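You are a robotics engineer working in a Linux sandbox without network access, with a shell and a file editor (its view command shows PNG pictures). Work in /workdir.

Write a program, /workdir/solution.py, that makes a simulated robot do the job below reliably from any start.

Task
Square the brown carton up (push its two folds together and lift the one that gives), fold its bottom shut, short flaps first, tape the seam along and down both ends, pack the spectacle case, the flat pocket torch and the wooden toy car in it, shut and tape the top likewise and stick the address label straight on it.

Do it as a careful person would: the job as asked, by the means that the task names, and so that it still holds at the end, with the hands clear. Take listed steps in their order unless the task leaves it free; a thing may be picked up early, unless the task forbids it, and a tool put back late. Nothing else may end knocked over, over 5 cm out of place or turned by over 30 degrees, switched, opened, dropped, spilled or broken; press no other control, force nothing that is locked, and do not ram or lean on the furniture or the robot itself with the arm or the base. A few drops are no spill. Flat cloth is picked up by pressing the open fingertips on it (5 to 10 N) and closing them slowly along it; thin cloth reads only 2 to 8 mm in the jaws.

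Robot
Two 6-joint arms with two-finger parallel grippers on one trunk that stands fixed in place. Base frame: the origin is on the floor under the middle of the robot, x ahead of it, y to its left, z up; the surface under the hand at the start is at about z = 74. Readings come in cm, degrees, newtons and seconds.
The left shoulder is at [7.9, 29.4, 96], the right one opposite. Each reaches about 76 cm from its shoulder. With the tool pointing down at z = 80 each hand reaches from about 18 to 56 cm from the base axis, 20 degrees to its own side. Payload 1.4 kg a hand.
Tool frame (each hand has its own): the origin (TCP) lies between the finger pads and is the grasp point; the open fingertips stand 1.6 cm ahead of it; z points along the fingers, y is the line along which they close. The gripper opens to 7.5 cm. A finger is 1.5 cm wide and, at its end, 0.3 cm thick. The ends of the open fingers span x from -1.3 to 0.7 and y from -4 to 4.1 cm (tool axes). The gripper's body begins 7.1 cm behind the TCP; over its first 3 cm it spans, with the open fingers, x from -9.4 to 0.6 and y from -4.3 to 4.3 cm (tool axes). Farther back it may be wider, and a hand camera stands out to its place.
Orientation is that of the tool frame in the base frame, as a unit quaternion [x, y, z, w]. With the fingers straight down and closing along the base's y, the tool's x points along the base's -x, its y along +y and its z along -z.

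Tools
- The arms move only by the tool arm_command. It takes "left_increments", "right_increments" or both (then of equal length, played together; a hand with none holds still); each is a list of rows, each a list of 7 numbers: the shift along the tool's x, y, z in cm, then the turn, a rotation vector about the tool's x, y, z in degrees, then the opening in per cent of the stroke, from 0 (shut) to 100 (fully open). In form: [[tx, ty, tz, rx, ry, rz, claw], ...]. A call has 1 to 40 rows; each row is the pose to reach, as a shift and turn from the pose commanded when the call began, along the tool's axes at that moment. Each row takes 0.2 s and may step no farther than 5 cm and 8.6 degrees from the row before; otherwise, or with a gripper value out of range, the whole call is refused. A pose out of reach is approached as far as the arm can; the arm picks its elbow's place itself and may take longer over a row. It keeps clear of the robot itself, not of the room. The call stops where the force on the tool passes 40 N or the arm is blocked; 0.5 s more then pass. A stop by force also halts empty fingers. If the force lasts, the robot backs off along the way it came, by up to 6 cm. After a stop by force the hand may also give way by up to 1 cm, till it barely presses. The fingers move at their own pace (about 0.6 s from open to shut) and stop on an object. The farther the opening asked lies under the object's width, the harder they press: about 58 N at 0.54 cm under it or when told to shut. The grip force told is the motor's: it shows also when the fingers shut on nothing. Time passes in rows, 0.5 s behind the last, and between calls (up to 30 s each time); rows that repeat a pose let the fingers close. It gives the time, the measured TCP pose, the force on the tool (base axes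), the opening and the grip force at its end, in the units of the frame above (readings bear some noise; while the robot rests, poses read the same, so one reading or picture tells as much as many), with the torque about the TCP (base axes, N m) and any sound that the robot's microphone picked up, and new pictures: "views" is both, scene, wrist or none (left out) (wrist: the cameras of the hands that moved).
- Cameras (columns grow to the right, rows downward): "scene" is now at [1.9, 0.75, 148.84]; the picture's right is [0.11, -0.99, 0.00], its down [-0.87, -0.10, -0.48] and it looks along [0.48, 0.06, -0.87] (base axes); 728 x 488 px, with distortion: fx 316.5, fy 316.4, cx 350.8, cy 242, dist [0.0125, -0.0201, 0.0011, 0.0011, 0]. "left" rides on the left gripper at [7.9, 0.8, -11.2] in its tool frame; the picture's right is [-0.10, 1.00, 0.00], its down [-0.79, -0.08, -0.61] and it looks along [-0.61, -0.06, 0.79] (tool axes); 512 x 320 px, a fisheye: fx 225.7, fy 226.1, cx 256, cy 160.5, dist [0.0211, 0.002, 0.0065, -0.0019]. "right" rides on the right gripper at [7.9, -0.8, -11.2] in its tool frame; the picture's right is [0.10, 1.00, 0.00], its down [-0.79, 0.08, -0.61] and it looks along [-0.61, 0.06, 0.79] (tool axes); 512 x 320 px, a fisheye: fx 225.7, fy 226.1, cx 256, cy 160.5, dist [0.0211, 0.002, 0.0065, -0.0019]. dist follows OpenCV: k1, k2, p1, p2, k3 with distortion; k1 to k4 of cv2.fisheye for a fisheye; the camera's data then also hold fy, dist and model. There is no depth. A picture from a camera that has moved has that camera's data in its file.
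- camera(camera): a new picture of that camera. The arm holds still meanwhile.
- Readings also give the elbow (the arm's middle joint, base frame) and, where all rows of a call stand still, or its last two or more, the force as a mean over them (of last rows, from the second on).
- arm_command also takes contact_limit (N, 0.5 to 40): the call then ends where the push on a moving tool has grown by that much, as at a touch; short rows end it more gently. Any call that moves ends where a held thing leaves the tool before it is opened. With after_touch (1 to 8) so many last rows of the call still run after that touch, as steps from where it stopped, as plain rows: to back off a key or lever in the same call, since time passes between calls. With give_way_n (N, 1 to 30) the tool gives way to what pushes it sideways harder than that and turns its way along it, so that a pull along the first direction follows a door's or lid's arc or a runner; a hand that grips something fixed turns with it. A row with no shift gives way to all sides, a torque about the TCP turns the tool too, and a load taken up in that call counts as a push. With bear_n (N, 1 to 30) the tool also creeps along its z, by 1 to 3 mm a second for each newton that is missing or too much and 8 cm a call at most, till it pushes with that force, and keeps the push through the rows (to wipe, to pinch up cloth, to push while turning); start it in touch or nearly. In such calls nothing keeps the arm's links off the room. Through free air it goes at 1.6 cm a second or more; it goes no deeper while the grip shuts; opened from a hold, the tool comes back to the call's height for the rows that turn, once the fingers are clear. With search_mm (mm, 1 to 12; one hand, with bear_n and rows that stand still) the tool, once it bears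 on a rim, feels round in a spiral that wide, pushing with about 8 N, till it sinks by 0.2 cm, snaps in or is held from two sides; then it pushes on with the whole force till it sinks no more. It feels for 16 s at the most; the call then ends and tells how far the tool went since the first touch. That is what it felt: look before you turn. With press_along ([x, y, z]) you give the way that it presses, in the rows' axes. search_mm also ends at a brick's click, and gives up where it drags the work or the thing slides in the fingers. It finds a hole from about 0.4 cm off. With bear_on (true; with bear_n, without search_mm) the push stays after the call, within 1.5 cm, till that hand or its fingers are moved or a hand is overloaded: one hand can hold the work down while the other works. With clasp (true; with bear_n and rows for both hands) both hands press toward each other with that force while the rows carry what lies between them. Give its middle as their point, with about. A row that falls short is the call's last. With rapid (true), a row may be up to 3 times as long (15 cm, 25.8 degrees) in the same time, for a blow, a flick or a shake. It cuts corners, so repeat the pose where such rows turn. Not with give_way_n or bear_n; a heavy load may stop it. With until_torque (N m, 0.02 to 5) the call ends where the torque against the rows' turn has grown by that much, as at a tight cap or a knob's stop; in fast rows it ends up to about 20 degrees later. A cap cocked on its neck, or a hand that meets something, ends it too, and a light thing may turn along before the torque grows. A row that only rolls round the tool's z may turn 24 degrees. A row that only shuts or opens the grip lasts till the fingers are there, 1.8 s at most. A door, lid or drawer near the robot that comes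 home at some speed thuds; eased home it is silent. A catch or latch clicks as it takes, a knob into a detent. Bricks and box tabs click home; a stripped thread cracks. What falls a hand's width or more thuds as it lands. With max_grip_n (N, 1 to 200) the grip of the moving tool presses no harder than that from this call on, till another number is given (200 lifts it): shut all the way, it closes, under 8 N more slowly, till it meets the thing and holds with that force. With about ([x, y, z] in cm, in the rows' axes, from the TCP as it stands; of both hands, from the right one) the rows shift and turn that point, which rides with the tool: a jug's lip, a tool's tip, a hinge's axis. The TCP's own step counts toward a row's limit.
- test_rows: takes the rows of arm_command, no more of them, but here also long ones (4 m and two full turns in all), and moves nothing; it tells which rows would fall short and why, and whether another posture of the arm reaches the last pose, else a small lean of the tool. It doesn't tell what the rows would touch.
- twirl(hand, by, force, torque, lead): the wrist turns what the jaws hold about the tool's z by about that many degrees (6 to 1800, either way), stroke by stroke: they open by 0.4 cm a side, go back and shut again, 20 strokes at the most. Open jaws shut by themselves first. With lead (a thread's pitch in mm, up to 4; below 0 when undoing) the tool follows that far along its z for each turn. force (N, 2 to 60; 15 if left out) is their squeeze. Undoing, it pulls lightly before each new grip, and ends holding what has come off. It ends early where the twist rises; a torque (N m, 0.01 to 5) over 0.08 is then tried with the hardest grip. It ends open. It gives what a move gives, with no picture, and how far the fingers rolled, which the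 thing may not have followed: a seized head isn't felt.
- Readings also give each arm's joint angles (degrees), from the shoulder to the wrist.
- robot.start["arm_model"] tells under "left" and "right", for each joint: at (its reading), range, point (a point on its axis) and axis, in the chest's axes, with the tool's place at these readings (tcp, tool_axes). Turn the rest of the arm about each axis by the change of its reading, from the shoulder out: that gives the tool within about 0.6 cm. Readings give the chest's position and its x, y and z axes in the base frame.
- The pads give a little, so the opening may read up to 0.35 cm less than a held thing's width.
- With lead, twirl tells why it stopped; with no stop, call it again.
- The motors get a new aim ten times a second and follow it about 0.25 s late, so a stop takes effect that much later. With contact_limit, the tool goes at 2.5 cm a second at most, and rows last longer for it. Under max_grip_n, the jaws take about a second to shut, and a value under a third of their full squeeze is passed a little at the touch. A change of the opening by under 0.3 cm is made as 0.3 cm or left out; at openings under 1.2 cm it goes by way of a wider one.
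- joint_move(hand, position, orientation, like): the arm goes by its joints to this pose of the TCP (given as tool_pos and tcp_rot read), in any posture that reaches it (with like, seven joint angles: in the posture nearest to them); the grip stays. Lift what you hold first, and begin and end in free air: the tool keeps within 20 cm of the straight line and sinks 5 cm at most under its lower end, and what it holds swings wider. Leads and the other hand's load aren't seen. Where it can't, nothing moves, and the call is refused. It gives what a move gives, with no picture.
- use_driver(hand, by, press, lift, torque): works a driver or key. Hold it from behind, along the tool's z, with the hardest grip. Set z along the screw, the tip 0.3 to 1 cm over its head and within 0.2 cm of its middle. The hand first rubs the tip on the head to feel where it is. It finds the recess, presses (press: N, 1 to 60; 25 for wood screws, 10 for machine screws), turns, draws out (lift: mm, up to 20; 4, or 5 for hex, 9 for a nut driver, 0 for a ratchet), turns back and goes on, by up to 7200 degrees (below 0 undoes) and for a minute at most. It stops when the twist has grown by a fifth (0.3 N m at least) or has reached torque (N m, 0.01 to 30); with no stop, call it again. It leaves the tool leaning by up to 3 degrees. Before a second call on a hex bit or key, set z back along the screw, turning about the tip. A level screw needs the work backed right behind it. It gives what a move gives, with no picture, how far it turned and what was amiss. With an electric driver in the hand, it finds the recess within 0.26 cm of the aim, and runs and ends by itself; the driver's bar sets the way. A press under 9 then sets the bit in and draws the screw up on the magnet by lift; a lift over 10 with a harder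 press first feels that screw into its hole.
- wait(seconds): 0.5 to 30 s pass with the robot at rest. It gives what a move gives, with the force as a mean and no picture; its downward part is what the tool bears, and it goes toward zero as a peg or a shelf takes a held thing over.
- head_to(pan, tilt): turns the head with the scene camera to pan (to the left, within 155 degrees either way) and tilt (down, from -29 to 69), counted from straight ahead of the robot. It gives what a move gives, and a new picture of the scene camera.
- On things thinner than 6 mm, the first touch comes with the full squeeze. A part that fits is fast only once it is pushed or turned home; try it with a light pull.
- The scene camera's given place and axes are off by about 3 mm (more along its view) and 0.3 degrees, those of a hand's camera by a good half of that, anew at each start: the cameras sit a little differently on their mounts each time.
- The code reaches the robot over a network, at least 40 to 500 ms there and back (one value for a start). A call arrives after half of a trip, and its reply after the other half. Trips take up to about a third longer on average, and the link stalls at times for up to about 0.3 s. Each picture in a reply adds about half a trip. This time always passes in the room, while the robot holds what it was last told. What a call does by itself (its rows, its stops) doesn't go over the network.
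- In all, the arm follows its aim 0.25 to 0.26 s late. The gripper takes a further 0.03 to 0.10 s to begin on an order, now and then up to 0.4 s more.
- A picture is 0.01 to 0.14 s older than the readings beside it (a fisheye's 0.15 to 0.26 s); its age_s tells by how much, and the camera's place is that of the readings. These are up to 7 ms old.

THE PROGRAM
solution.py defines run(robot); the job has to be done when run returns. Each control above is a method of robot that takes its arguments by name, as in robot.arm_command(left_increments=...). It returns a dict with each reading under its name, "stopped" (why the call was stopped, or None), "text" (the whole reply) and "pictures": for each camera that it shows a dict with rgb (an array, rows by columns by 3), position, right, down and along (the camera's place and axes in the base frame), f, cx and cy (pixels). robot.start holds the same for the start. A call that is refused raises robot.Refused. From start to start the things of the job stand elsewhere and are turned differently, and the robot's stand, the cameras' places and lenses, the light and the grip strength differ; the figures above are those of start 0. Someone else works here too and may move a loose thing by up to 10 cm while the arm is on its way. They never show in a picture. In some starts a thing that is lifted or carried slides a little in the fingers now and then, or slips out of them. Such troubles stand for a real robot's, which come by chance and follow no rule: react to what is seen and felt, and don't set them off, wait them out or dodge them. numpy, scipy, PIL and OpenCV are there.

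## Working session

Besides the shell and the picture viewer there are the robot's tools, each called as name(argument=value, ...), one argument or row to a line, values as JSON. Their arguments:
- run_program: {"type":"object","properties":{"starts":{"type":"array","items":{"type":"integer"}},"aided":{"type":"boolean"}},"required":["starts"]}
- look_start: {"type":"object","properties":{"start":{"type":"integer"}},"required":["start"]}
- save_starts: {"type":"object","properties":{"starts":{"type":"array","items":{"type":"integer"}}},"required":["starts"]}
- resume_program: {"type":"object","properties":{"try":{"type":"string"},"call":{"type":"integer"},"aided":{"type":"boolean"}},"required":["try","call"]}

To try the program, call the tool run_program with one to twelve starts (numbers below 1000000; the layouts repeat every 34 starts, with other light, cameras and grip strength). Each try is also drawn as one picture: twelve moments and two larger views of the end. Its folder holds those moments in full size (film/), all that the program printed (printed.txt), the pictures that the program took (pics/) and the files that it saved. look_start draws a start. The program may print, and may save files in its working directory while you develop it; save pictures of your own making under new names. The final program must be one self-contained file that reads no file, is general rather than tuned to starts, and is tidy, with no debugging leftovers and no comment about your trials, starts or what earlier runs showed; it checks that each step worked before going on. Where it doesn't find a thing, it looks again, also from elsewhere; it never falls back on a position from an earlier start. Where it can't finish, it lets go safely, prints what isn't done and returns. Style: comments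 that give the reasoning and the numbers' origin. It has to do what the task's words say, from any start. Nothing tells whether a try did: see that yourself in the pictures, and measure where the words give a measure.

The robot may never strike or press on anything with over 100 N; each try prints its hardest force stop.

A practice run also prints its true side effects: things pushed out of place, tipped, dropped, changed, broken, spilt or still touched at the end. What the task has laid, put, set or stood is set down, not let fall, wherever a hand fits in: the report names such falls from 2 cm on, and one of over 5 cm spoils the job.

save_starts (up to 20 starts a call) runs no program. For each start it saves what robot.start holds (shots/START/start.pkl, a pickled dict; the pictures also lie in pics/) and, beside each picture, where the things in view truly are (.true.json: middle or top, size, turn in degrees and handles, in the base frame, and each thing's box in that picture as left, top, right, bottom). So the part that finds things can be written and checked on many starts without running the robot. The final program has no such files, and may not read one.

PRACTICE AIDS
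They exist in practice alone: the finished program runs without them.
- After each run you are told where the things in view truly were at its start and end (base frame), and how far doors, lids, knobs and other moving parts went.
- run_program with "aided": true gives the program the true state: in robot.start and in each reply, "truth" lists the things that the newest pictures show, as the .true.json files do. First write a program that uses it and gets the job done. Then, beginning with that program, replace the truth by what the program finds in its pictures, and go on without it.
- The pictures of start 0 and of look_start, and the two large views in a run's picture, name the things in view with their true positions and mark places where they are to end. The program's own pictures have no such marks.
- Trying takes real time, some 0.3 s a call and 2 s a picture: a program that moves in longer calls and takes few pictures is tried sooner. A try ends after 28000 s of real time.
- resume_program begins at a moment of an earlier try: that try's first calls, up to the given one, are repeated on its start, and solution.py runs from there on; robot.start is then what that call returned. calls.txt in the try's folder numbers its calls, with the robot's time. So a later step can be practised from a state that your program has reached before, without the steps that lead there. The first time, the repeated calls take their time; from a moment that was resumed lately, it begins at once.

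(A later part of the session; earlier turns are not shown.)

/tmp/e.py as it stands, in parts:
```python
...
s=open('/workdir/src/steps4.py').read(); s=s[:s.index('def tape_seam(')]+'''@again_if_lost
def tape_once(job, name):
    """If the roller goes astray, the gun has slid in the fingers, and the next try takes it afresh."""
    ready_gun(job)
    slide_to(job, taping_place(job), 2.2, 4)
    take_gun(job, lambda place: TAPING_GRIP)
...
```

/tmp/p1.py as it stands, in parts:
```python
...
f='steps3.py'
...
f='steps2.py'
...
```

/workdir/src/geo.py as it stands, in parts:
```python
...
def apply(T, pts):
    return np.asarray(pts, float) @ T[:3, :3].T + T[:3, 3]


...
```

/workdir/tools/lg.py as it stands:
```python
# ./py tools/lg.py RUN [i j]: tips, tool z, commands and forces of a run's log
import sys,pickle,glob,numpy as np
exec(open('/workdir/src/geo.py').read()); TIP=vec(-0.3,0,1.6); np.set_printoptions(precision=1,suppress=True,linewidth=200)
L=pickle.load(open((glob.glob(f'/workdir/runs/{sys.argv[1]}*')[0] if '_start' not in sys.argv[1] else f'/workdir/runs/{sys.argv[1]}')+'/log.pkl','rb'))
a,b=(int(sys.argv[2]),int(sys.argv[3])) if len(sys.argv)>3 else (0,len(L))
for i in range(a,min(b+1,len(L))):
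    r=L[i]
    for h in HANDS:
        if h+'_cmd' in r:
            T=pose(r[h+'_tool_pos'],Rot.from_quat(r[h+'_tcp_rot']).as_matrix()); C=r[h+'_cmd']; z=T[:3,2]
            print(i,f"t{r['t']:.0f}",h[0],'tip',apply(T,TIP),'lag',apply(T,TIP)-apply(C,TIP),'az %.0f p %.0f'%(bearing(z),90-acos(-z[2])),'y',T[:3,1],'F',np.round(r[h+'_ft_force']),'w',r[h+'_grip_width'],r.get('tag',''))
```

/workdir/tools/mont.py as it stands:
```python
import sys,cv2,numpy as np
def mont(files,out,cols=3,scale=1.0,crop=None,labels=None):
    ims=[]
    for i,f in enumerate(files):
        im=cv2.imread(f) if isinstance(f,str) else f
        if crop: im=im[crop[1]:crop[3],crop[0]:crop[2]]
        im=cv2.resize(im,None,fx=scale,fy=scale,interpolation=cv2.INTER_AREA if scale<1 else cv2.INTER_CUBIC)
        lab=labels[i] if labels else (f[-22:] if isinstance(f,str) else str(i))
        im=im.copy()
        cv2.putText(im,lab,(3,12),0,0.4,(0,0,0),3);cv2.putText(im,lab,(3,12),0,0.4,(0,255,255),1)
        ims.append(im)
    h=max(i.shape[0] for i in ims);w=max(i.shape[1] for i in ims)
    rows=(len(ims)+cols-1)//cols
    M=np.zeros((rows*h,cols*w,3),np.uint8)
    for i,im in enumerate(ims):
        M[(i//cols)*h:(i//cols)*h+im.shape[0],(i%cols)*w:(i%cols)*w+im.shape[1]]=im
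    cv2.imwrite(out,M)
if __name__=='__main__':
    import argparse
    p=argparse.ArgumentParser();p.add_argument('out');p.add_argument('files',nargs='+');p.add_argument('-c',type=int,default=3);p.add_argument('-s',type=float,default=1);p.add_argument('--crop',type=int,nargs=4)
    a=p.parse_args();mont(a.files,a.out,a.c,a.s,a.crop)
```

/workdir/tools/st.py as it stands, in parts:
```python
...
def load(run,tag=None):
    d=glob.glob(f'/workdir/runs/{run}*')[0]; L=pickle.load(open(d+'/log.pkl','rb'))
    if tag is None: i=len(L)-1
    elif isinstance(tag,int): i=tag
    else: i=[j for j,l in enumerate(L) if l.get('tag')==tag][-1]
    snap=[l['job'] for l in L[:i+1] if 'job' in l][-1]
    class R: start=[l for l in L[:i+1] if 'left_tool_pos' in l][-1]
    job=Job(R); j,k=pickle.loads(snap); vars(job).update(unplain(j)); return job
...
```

```bash
cd /workdir && cat tools/pic.py | head -40; ./py tools/pic.py 078_start8 182 -z 1 -s 2 && cp /tmp/m.png /tmp/a.png; ./py tools/pic.py 078_start6 150 -z 1 -s 2 && cp /tmp/m.png /tmp/b.png;  ./py tools/pic.py 078_start17 169 -z 1 -s 2 && cp /tmp/m.png /tmp/c.png; ./py -c "
import cv2,numpy as np
cv2.imwrite('/tmp/m.png',np.hstack([cv2.imread('/tmp/%s.png'%n) for n in 'abc']))"; ./py tools/lg.py 078_start8 177 186; ./py tools/lg.py 078_start6 145 150
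```

```text
# ./py tools/pic.py RUN_startN i j ... [-c cols] [-s scale] [-z 1 = no crop]: pictures of these log entries -> /tmp/m.png
import sys,glob,os,cv2
sys.path.insert(0,'/workdir/tools')
from mont import mont
a=sys.argv[1:]; opt={}
for k in('-c','-s','-z'):
    if k in a: i=a.index(k); opt[k]=float(a[i+1]); del a[i:i+2]
files=[];labs=[]
for w in a:
    if 'start' in w:
        d='/workdir/runs/'+w; run=w
        pics=sorted(glob.glob(d+'/pics/*.png'),key=lambda f:int(os.path.basename(f).split('_')[0])); pics=[p for p in pics if not os.path.basename(p).startswith('000')]
        idx=[int(l.split()[0]) for l in open(d+'/calls.txt') if l.split()[-1] in('camera','head_to')][-len(pics):]
        if os.path.exists(d+'/offset'): idx=[i-int(open(d+'/offset').read()) for i in idx]
        continue
    k=min(range(len(idx)),key=lambda k:abs(idx[k]-int(w))); im=cv2.imread(pics[k])
    if not opt.get('-z'): im=im[30:330,230:550] if 'scene' in pics[k] else im[10:310,96:416]
    files.append(im); labs.append(f'{run} #{idx[k]}')
mont(files,'/tmp/m.png',int(opt.get('-c',3)),opt.get('-s',1.6),None,labs)
177 t415 r tip [ 48.7 -27.9  91.6] lag [1.1 0.1 1.2] az -26 p 48 y [-0.7 -0.6 -0.3] F [1. 1. 5.] w 0.0 hold_short_flaps
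178 t418 l tip [ 46.6 -14.2  97.4] lag [-0.1  0.2  0.4] az -55 p -1 y [0.7 0.5 0.5] F [1. 0. 4.] w 0.27 
179 t420 r tip [ 47.9 -26.4 103.1] lag [ 0.2  0.1 -0.2] az -24 p 47 y [-0.7 -0.6 -0.3] F [-0. -0. -1.] w 0.0 
180 t424 l tip [ 43.8 -16.   96.3] lag [-1.  -0.3  3.3] az -58 p -8 y [0.2 0.3 0.9] F [-3.  5. 15.] w 0.33 
181 t426 l tip [ 44.6 -15.8  95.4] lag [-1.3 -1.1  5.6] az -57 p -6 y [0.2 0.2 1. ] F [-4.  7. 20.] w 0.45 
183 t432 r tip [ 51.2 -27.8  99.3] lag [ 0.1 -0.1  0.1] az -30 p 64 y [ 0.5  0.9 -0. ] F [-1.  0. -1.] w 0.0 
184 t433 r tip [ 51.  -27.9  97.4] lag [ 0.1 -0.3  1.2] az -30 p 64 y [0.5 0.9 0. ] F [-1. -0. 18.] w 0.0 
185 t434 r tip [ 51.1 -28.   97.3] lag [ 0.2 -0.3  1.4] az -30 p 64 y [0.5 0.9 0. ] F [-3.  0. 22.] w 0.0 
186 t436 l tip [ 44.3 -15.7  96.5] lag [-0.6 -0.1  2.9] az -57 p -7 y [0.2 0.3 0.9] F [ 4. -4.  9.] w 1.47 
186 t436 r tip [ 51.6 -27.6  96.8] lag [0.7 0.  1.2] az -27 p 63 y [0.5 0.9 0. ] F [-2.  0. 13.] w 0.0 
145 t376 r tip [ 46.2 -29.6  91.9] lag [ 0.8 -0.1  1.2] az -45 p 53 y [-0.8 -0.5 -0.1] F [ 1. -1.  8.] w 0.0 hold_short_flaps
146 t379 l tip [ 46.  -14.5  96.8] lag [0.1 0.1 0.2] az -57 p -1 y [0.7 0.5 0.5] F [1. 2. 2.] w 0.27 
147 t382 r tip [ 45.4 -27.6 102.8] lag [-0.1  0.  -0.2] az -43 p 53 y [-0.8 -0.5 -0.2] F [-1. -1. -1.] w 0.0 
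148 t385 l tip [ 43.7 -16.1  95.4] lag [-0.3 -0.3  2.6] az -58 p -6 y [0.2 0.2 1. ] F [-2.  3. 11.] w 0.27 
149 t387 l tip [ 44.1 -15.9  95. ] lag [-0.2 -0.8  4.8] az -58 p -5 y [0.2 0.2 1. ] F [-3.  3. 14.] w 0.3 
```

View /tmp/m.png

```text
read_image /tmp/m.png failed: ret.returncode=1, ret.stderr=b'convert: the picture is 13104x976 pixels; each side may be at most 4096\n'
```

```bash
cd /workdir && ./py tools/pic.py 078_start8 182 078_start6 150 078_start17 169 078_start22 149 -c 2 -s 2.2
```

```text
(no output)
```

View /tmp/m.png

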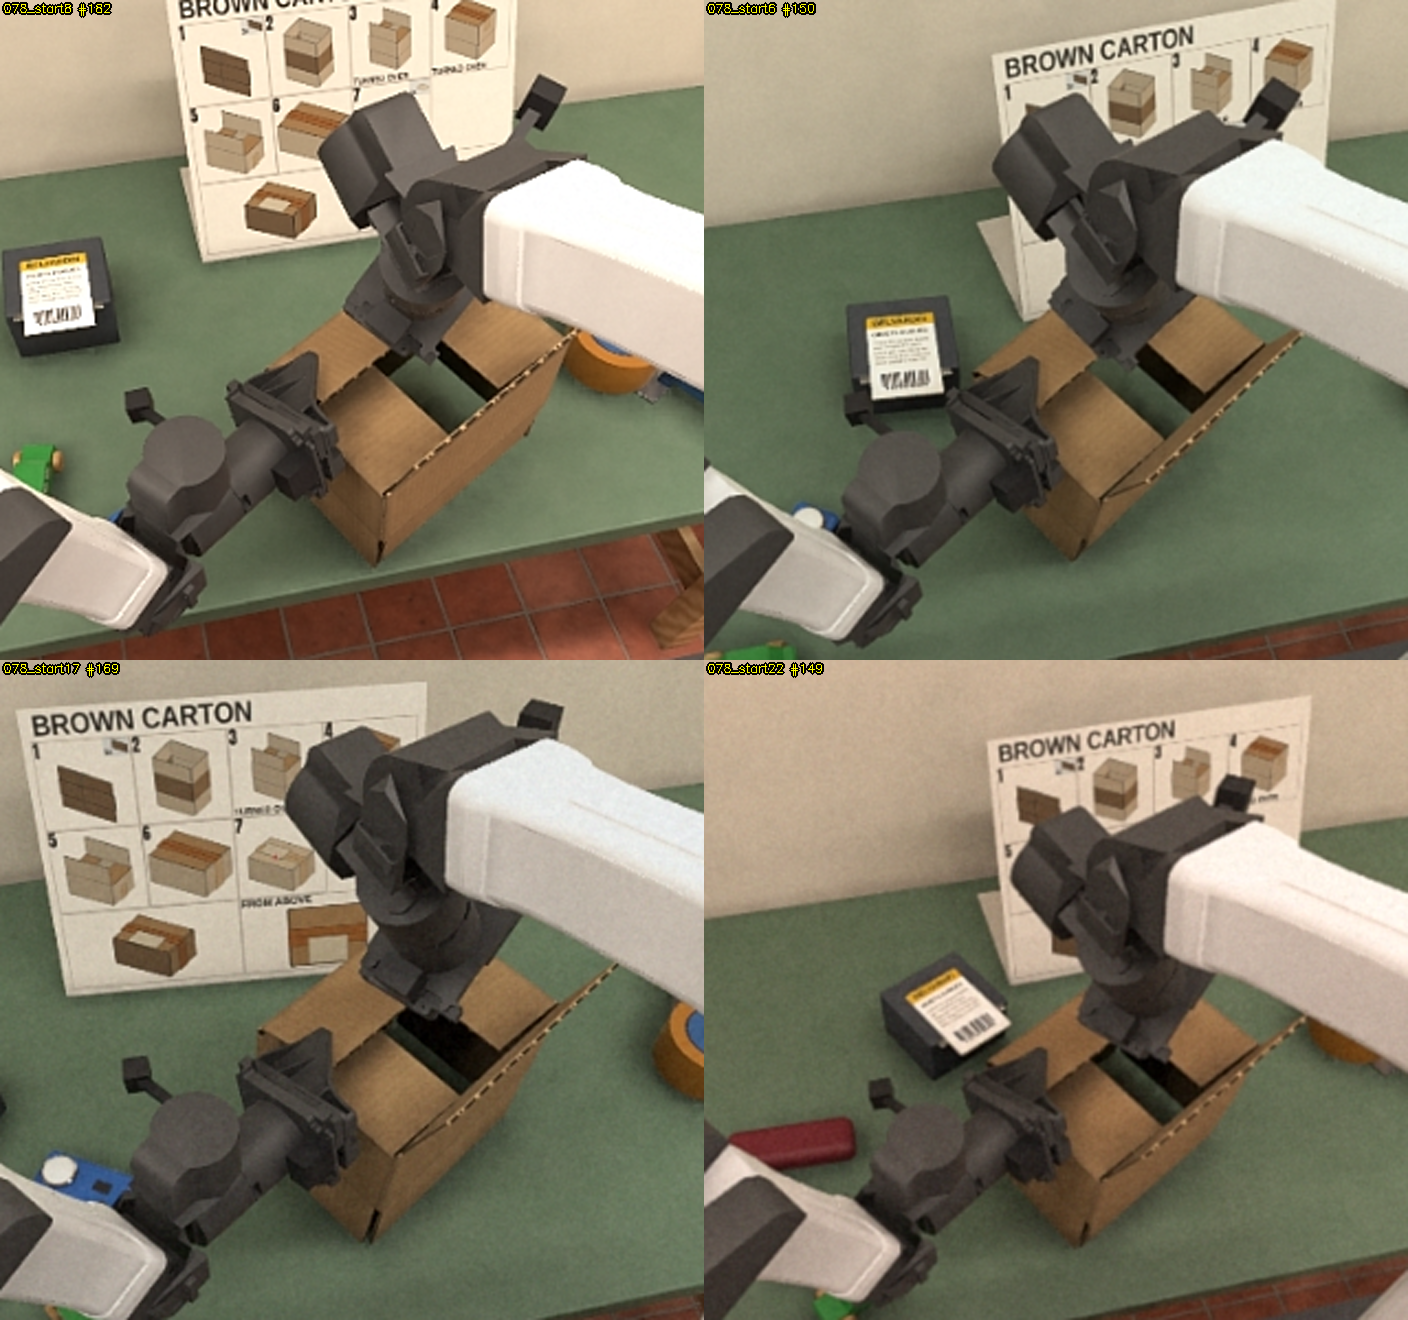

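```bash
cd /workdir; sed -n 1,75p src/model.py
```

```text
# ---------------------------------------------------------------- shapes
TABLE = 74.0
TIP = vec(-0.3, 0, 1.6)  # middle of the finger ends in the tool frame


class Block:
    """A box in the room: the pose of its middle and its half sizes."""

    def __init__(self, T, size):
        self.T, self.half = T, np.asarray(size, float) / 2

    def distance(self, pts):
        d = np.abs((pts - self.T[:3, 3]) @ self.T[:3, :3]) - self.half
        return np.linalg.norm(np.maximum(d, 0), axis=-1) + np.minimum(d.max(-1), 0)

    def balls(self, radius=1.5):
        """Balls that roughly fill the block."""
        radius = min(radius, *self.half)
        rows = [np.linspace(radius - h, h - radius, int(np.ceil(h / 2))) if h > 2 else [0] for h in self.half]
        middles = apply(self.T, list(itertools.product(*rows)))
        return np.column_stack([middles, np.full(len(middles), radius)])


def filled(blocks):
    return np.vstack([block.balls() for block in blocks])


# The stand with the plate that carries the arms, and the mast of the head. They are measured in the scene picture;
# the robot keeps another 1.8 cm round the stand.
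TRUNK = [Block(pose([4.3, 0, 71.3]), (24, 86, 40)), Block(pose([-3, 0, 120]), (8, 8, 62))]

# Balls (x, y, z, radius) that cover a finger, with y counted from its pad, and the rest of a hand.
FINGER = np.array([[0.3, 0.15, 1.35, 0.25], [-1, 0.15, 1.35, 0.25], [0.1, 0.5, -1.5, 0.5], [-3.1, 0.5, -1.5, 0.5],
                   [-1.5, 0.5, -1.5, 0.5], *([x, 0.7, -3.1, 0.7] for x in (-0.1, -1.9, -3.7, -5.5)),
                   *([x, 1.0, -4.8, 1.0] for x in (-0.3, -2.3, -4.4, -6.4)), [-8.4, 1.0, -5.2, 1.0]])
FINGER_ENDS = [i + first for first in (0, len(FINGER)) for i in range(3)]
PALM = np.array([[x, y, -8.3, 1.4] for x in (-0.6, -4.4, -8.2) for y in (-3.1, 0, 3.1)]
                + [[-4.4, 0, -12.5, 3.6], [-4.4, 0, -16.6, 4.0], [3, 0, -11.8, 1.0], [8.2, 0, -11.8, 2.4]])


def balls(hand, q, opening=0.0):
    """Balls that cover the hand and the arm, in the base frame."""
    T, joints = chain(hand, q)
    finger = FINGER + vec(0, opening / 2, 0, 0)
    local = np.vstack([finger, finger * vec(1, -1, 1, 1), PALM])
    shoulder, elbow, wrist = joints[:3]
    motor = joints[3] + 7 * rot(Z, q[0]) @ rot(Y, sum(q[1:4])) @ Z
    arm = [[*motor, 3.3], [*wrist, 4.5], [*elbow, 5.5]] + [[*(elbow + (wrist - elbow) * t), 4.5] for t in (0.25, 0.5, 0.75)]
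    arm += [[*(shoulder + (elbow - shoulder) * t), 4.0] for t in (0.5, 0.75)]
    return np.vstack([np.column_stack([apply(T, local[:, :3]), local[:, 3]]), arm])


def room(b, blocks):
    """Least distance between balls and blocks."""
    return min([(k.distance(b[:, :3]) - b[:, 3]).min() for k in blocks], default=99.0)


def apart(a, b):
    """Least distance between two sets of balls."""
    return (np.linalg.norm(a[:, None, :3] - b[None, :, :3], axis=-1) - a[:, None, 3] - b[None, :, 3]).min()


def between(a, b):
    """Room between two arms, less what the robot itself keeps: 1.5 cm, and 4.8 round an elbow and a square forearm.

    The last 49 balls are the arm's own; any before them cover what it holds, of which the robot knows nothing.
    """
    kept = np.full((len(a), len(b)), 1.5)
    kept[-6:-2, -49:] = kept[-49:, -6:-2] = 4.8
    return (np.linalg.norm(a[:, None, :3] - b[None, :, :3], axis=-1) - a[:, None, 3] - b[None, :, 3] - kept).min()


def own_room(hand, b):
```

```bash
cd /workdir && cat > tools/handover.py <<'E'
import sys,pickle,glob,os,numpy as np
from scipy.spatial.transform import Rotation as R
for d in sorted(sum([glob.glob('/workdir/runs/%s*'%a) for a in sys.argv[1:]],[])):
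    if not os.path.exists(d+'/log.pkl'): continue
    L=pickle.load(open(d+'/log.pkl','rb'))
    def tr(i): return {x['name'].replace('brown carton ',''):x for x in L[i].get('truth') or []}
    tip=lambda i,h:np.array(L[i][h+'_tool_pos'])+R.from_quat(L[i][h+'_tcp_rot']).apply([0,0,1.6])
    for e,l in enumerate(L):
        if 'left_cmd' in l and 'right_cmd' in l and 1.3<l['left_grip_width']<1.8 and L[e-1]['left_grip_width']<.6:
            j=max(k for k in range(e) if 'left_cmd' in L[k])
            t=tr(j); 
            if 'brown carton' not in t: continue
            end='top' if 'left top flap' in t and t['left top flap']['now']>40 else 'bottom'
            g=lambda k:'/'.join(str(round(tr(k)[f'{n} {end} flap']['now'])) if f'{n} {end} flap' in tr(k) else '-' for n in('front','back'))
            lag=lambda k:'%.1f(%d)'%(L[k]['left_tool_pos'][2]-L[k]['left_cmd'][2,3],L[k]['left_ft_force'][2]) if 'left_cmd' in L[k] else '-'
            c0,c1=t['brown carton'],tr(min(e+5,len(L)-1)).get('brown carton',t['brown carton'])
            print(os.path.basename(d).ljust(12),e,end[:3],'fold',g(j-1),lag(j-1),g(j),lag(j),'z',c0['centre'][2],'felt',g(e-1),'%.1f'%tip(e-1,'right')[2],'eased',g(e),'%.1f'%tip(e,'right')[2],'out',g(e+1),'pressed',g(e+2),'rest',g(e+5),'mv',np.round(np.subtract(c1['centre'],c0['centre'])[:2]),c1['yaw']-c0['yaw'])
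E
./py tools/handover.py 076 077 078
```

```text
078_start0   233 bot fold -17/71 1.9(8) -17/71 3.6(13) z 87.7 felt -17/73 95.4 eased -17/68 95.0 out -17/68 pressed -17/90 rest -17/51 mv [-1.  0.] -1.0
078_start0   256 bot fold 69/50 1.0(3) 71/50 1.6(3) z 87.6 felt 74/50 94.8 eased 74/50 94.7 out 74/50 pressed 90/50 rest 52/50 mv [0. 0.] 2.0
078_start1   186 bot fold -17/75 0.9(5) -17/75 1.7(7) z 87.5 felt -17/76 94.7 eased -17/73 94.5 out -17/73 pressed -17/90 rest -17/51 mv [-0. -0.] 0.0
078_start1   208 bot fold 67/50 1.1(2) 70/50 1.6(3) z 88.3 felt 73/50 94.8 eased 70/50 94.6 out 70/50 pressed 90/50 rest 52/50 mv [1. 0.] 1.0
078_start1   507 top fold 76/-18 0.9(7) 76/-18 1.8(11) z 79.4 felt 76/-18 86.3 eased 75/-18 86.1 out 78/-18 pressed 90/-18 rest 51/-18 mv [ 0. -0.] -1.0
078_start1   532 top fold 50/70 0.4(1) 50/71 0.8(1) z 79.2 felt 50/75 86.5 eased 50/76 86.2 out 50/76 pressed 50/90 rest 50/52 mv [0. 0.] 0.0
078_start10  231 bot fold -17/73 0.9(3) -17/73 1.7(7) z 87.2 felt -17/73 94.8 eased -17/72 94.8 out -17/74 pressed -17/90 rest -17/50 mv [-0. -0.] 0.0
078_start10  256 bot fold 72/48 1.3(2) 76/48 2.1(4) z 87.8 felt 78/48 93.9 eased 76/48 93.9 out 78/48 pressed 90/48 rest 52/48 mv [1. 0.] 0.0
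078_start17  178 bot fold -18/73 0.7(0) -18/76 1.0(1) z 87.1 felt -18/77 94.5 eased -18/76 94.5 out -18/79 pressed -18/90 rest -18/51 mv [-0. -0.] 0.0
078_start17  202 bot fold 70/48 1.1(4) 74/48 1.7(3) z 87.5 felt 76/48 94.3 eased 77/48 94.1 out 78/48 pressed 90/48 rest 52/48 mv [1. 0.] 2.0
078_start17  455 top fold 75/-17 0.4(2) 77/-17 0.7(1) z 79.7 felt 78/-17 86.2 eased 79/-17 86.0 out 82/-17 pressed 90/-16 rest 51/-16 mv [-0.  0.] 1.0
078_start17  480 top fold 51/73 0.7(3) 51/74 1.1(4) z 79.2 felt 51/75 86.4 eased 51/78 86.1 out 51/79 pressed 51/90 rest 51/53 mv [0. 0.] 0.0
078_start20  131 bot fold -16/70 1.9(9) -16/71 3.6(12) z 87.8 felt -16/71 95.9 eased -16/64 95.5 out -16/63 pressed -16/90 rest -16/51 mv [-1.  0.] 0.0
078_start20  156 bot fold 70/48 1.8(2) 74/48 2.6(6) z 87.7 felt 74/48 94.3 eased 73/48 94.3 out 76/48 pressed 90/48 rest 52/48 mv [1. 0.] 2.0
078_start22  153 bot fold -18/67 2.5(10) -18/68 4.5(16) z 87.6 felt -18/68 96.0 eased -18/62 95.9 out -18/44 pressed -18/37 rest -18/36 mv [-6. -0.] -9.0
078_start22  189 bot fold 63/31 3.6(12) 66/31 6.4(14) z 90.4 felt 67/31 96.5 eased 60/31 95.6 out 58/31 pressed 81/31 rest 57/31 mv [-0.  2.] -2.0
078_start3   140 bot fold -18/70 0.2(2) -18/72 0.2(1) z 87.1 felt -18/76 93.7 eased -18/75 93.5 out -18/75 pressed -18/90 rest -18/50 mv [-0.  0.] 0.0
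078_start3   165 bot fold 74/47 0.2(2) 76/47 0.3(2) z 87.8 felt 78/47 93.9 eased 77/47 93.7 out 77/47 pressed 90/47 rest 52/47 mv [1. 0.] 2.0
078_start4   141 bot fold -17/75 1.2(6) -17/75 2.4(6) z 87.4 felt -17/75 94.1 eased -17/74 93.9 out -17/75 pressed -17/90 rest -17/51 mv [-0. -0.] 0.0
078_start4   167 bot fold 68/50 1.8(4) 71/50 3.1(2) z 87.9 felt 75/50 93.6 eased 75/50 93.5 out 76/50 pressed 90/50 rest 52/50 mv [1. 0.] 2.0
078_start4   566 top fold 76/-16 0.8(4) 76/-16 1.4(3) z 79.3 felt 77/-16 85.8 eased 76/-16 85.8 out 80/-16 pressed 90/-16 rest 50/-16 mv [-0.  1.] 1.0
078_start4   593 top fold 50/73 0.9(2) 50/74 1.7(1) z 79.2 felt 50/75 85.7 eased 50/76 85.6 out 50/78 pressed 50/90 rest 50/50 mv [0. 0.] 0.0
078_start7   278 bot fold -18/69 2.3(10) -18/69 4.3(17) z 87.7 felt -18/70 96.1 eased -18/60 95.8 out -18/54 pressed -18/48 rest -18/46 mv [-6.  4.] -11.0
078_start8   186 bot fold -16/66 3.1(15) -16/68 5.2(20) z 88.4 felt -16/69 97.2 eased -16/64 96.6 out -16/63 pressed -16/82 rest -16/62 mv [-1.  1.] 3.0
```

```bash
cd /workdir && for s in 0 4; do echo "--- $s"; sed -n '/finish_long_flap #2[0-9][0-9] t5/,$p' runs/078_start$s/printed.txt | grep -v "^ *$" | cut -c1-150 | head -50; done; echo; grep -v "^ *$" runs/078_start4/printed.txt | cut -c1-150 | tail -75
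```

```text
--- 0
== finish_long_flap #262 t521 cpu35
== shut_end #263 t528 cpu35
   seen [ 47.3 -22.3  87. ] -53 90 moved [ 0.  -0.2] err [ 0.3  0.1 -0. ] 0 true shear [88.6] tilt 90
   seen [ 42.7 -19.4  87. ] -46 90 moved [0.2 0.1] err [ 0.4 -0.1 -0. ] 1 true shear [88.6] tilt 90
== slide_to #268 t544 cpu36
   seen [ 42.8 -19.2  87. ] -47 90 moved [0.1 0.2] err [ 0.4  0.3 -0. ] 0 true shear [88.6] tilt 90
   seen [ 42.7 -19.   87. ] -47 90 moved [-0.   0.4] err [ 0.2  0.5 -0. ] 0 true shear [88.7] tilt 90
   dark 2 78 jut 31 117
== press_long_flaps #281 t564 cpu37
   centre 2.3 0.73 0.2 0.16
   wall 288 4.5 0 False
   wall 291 6 0 True
   centre -0.1 0.86 0.2 0.14
   centre 0.7 0.95 0.8 0.14
   heard 323 snap
   end 326 0 []
   end 329 -0.9 []
   end 332 0.9 []
   heard 334 snap
== draw_tape #335 t663 cpu39
   seen [ 45.7 -20.2  87. ] -35 90 moved [ 3.  -1.2] err [ 0.3 -0.1 -0. ] 1 true shear [] tilt 90
== slide_to #346 t688 cpu39
   seen [ 45.7 -20.2  87. ] -34 90 moved [-0.1 -0. ] err [ 0.3 -0.1 -0. ] 2 true shear [88.8] tilt 90
   seen [ 45.6 -20.1  87. ] -34 90 moved [-0.1  0. ] err [ 0.2 -0.1 -0. ] 2 true shear [88.8] tilt 90
   dark 0 0 jut 74 113
   seen [ 45.6 -20.2  87. ] -34 90 moved [-0. -0.] err [ 0.3 -0.2 -0. ] 2 true shear [88.8] tilt 90
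   seen [ 45.8 -20.4  87. ] -35 90 moved [ 0.2 -0.2] err [ 0.3 -0.3 -0. ] 1 true shear [88.8] tilt 90
   seen [ 45.6 -20.1  87. ] -34 90 moved [-0.   0.1] err [ 0.2 -0.1 -0. ] 2 true shear [88.8] tilt 90
   dark 0 0 jut 71 111
   seen [ 45.8 -20.2  87. ] -34 90 moved [ 0.2 -0. ] err [ 0.4 -0.1 -0. ] 2 true shear [88.8] tilt 90
   carton not seen
   carton not seen
FAILED Failed('lost sight of the carton') ['tape_seam:2263', 'tape_once:2245', 'press_long_flaps:2045', 'arrive:1667', 'still_there:1649', 'see_again:
--- 4

   seen [ 38.1 -23.1  79.4] -42 90 moved [-4.4 -3.6] err [-0.4 -0.3  0.1] 0 true shear [89.9] tilt 90
== slide_to #615 t1534 cpu53
   seen [ 38.1 -23.   79.4] -42 90 moved [-0.   0.1] err [-0.4 -0.2  0.1] 0 true shear [89.9] tilt 90
   seen [ 38.  -23.   79.4] -42 90 moved [-0.2  0.1] err [-0.5 -0.3  0.2] 0 true shear [89.9] tilt 90
   dark 0 0 jut 0 122
== press_long_flaps #628 t1558 cpu54
   centre 2.0 0.45 -3.0 0.00
   wall 635 4.5 0 False
   wall 638 6 0 False
   wall 641 6 -0.8 False
   wall 644 6 0.8 False
   wall 647 7 0 False
   centre 2.3 0.36 -3.0 0.00
   centre 2.3 0.40 0.0 0.19
   end 676 0 []
   end 679 -0.9 []
   end 682 0.9 []
== draw_tape #687 t1692 cpu55
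   seen [ 38.2 -23.2  79.4] -42 90 moved [ 0.2 -0.2] err [-0.4 -0.5  0.2] 0 true shear [] tilt 90
== slide_to #697 t1722 cpu56
   seen [ 38.2 -23.2  79.4] -42 90 moved [ 0. -0.] err [-0.4 -0.4  0.2] 0 true shear [89.9] tilt 90
   seen [ 37.8 -22.9  79.4] -42 90 moved [-0.4  0.3] err [-0.8 -0.1  0.2] 0 true shear [89.9] tilt 90
   dark 0 0 jut 0 110
== press_long_flaps #710 t1749 cpu57
   centre 1.7 0.39 -3.0 0.00
   wall 717 4.5 0 False
   wall 720 6 0 False
   wall 723 6 -0.8 False
   wall 726 6 0.8 True
   centre 1.4 0.40 -3.0 0.00
   centre 1.3 0.42 0.0 0.14
   heard 751 snap
   end 753 0 []
   end 756 -0.9 []
   end 759 0.9 ['rip', 'rip']
   heard 760 snap
== draw_tape #761 t1866 cpu58
   seen [ 38.4 -23.3  79.4] -42 90 moved [ 0.6 -0.4] err [-0.5 -0.3  0.2] -1 true shear [] tilt 90
== slide_to #772 t1895 cpu59
   seen [ 38.5 -23.3  79.4] -41 90 moved [ 0.1 -0. ] err [-0.4 -0.3  0.2] 0 true shear [89.9] tilt 90
   seen [ 38.6 -23.8  79.4] -41 90 moved [ 0.2 -0.5] err [-0.8 -0.   0.2] 0 true shear [89.9] tilt 90
   dark 0 0 jut 0 105
== press_long_flaps #785 t1923 cpu60
   centre 1.8 0.40 -3.0 0.00
   wall 792 4.5 0 False
   wall 795 6 0 False
   wall 798 6 -0.8 False
   wall 801 6 0.8 False
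   wall 804 7 0 False
   centre 2.2 0.30 -3.0 0.00
   centre 1.9 0.34 0.0 0.14
   end 832 0 []
   end 835 -0.9 []
   end 838 0.9 []
== draw_tape #843 t2056 cpu61
   seen [ 38.8 -24.   79.4] -41 90 moved [ 0.3 -0.2] err [-0.5 -0.2  0.2] 0 true shear [] tilt 90
== slide_to #853 t2086 cpu62
   seen [ 38.9 -23.7  79.4] -41 90 moved [0.  0.3] err [-0.4  0.   0.2] 0 true shear [89.9] tilt 90
   seen [ 39.1 -24.3  79.4] -41 90 moved [ 0.3 -0.3] err [-0.7 -0.2  0.2] 0 true shear [89.9] tilt 90
   dark 0 0 jut 0 120
== press_long_flaps #869 t2120 cpu63
   centre 1.7 0.40 -3.0 0.00
   wall 876 4.5 0 False
   wall 879 6 0 False
   wall 882 6 -0.8 False
   wall 885 6 0.8 False
   wall 888 7 0 False
   centre 2.2 0.31 -3.0 0.00
   centre 2.2 0.37 0.0 0.13
   end 917 0 []
   end 920 -0.9 []
   end 923 0.9 []
== draw_tape #928 t2254 cpu64
   seen [ 39.3 -24.5  79.4] -41 90 moved [ 0.1 -0.1] err [-0.5 -0.3  0.2] 0 true shear [] tilt 90
FAILED Failed('the tape does not cover the seam') ['tape_seam:2268']
```

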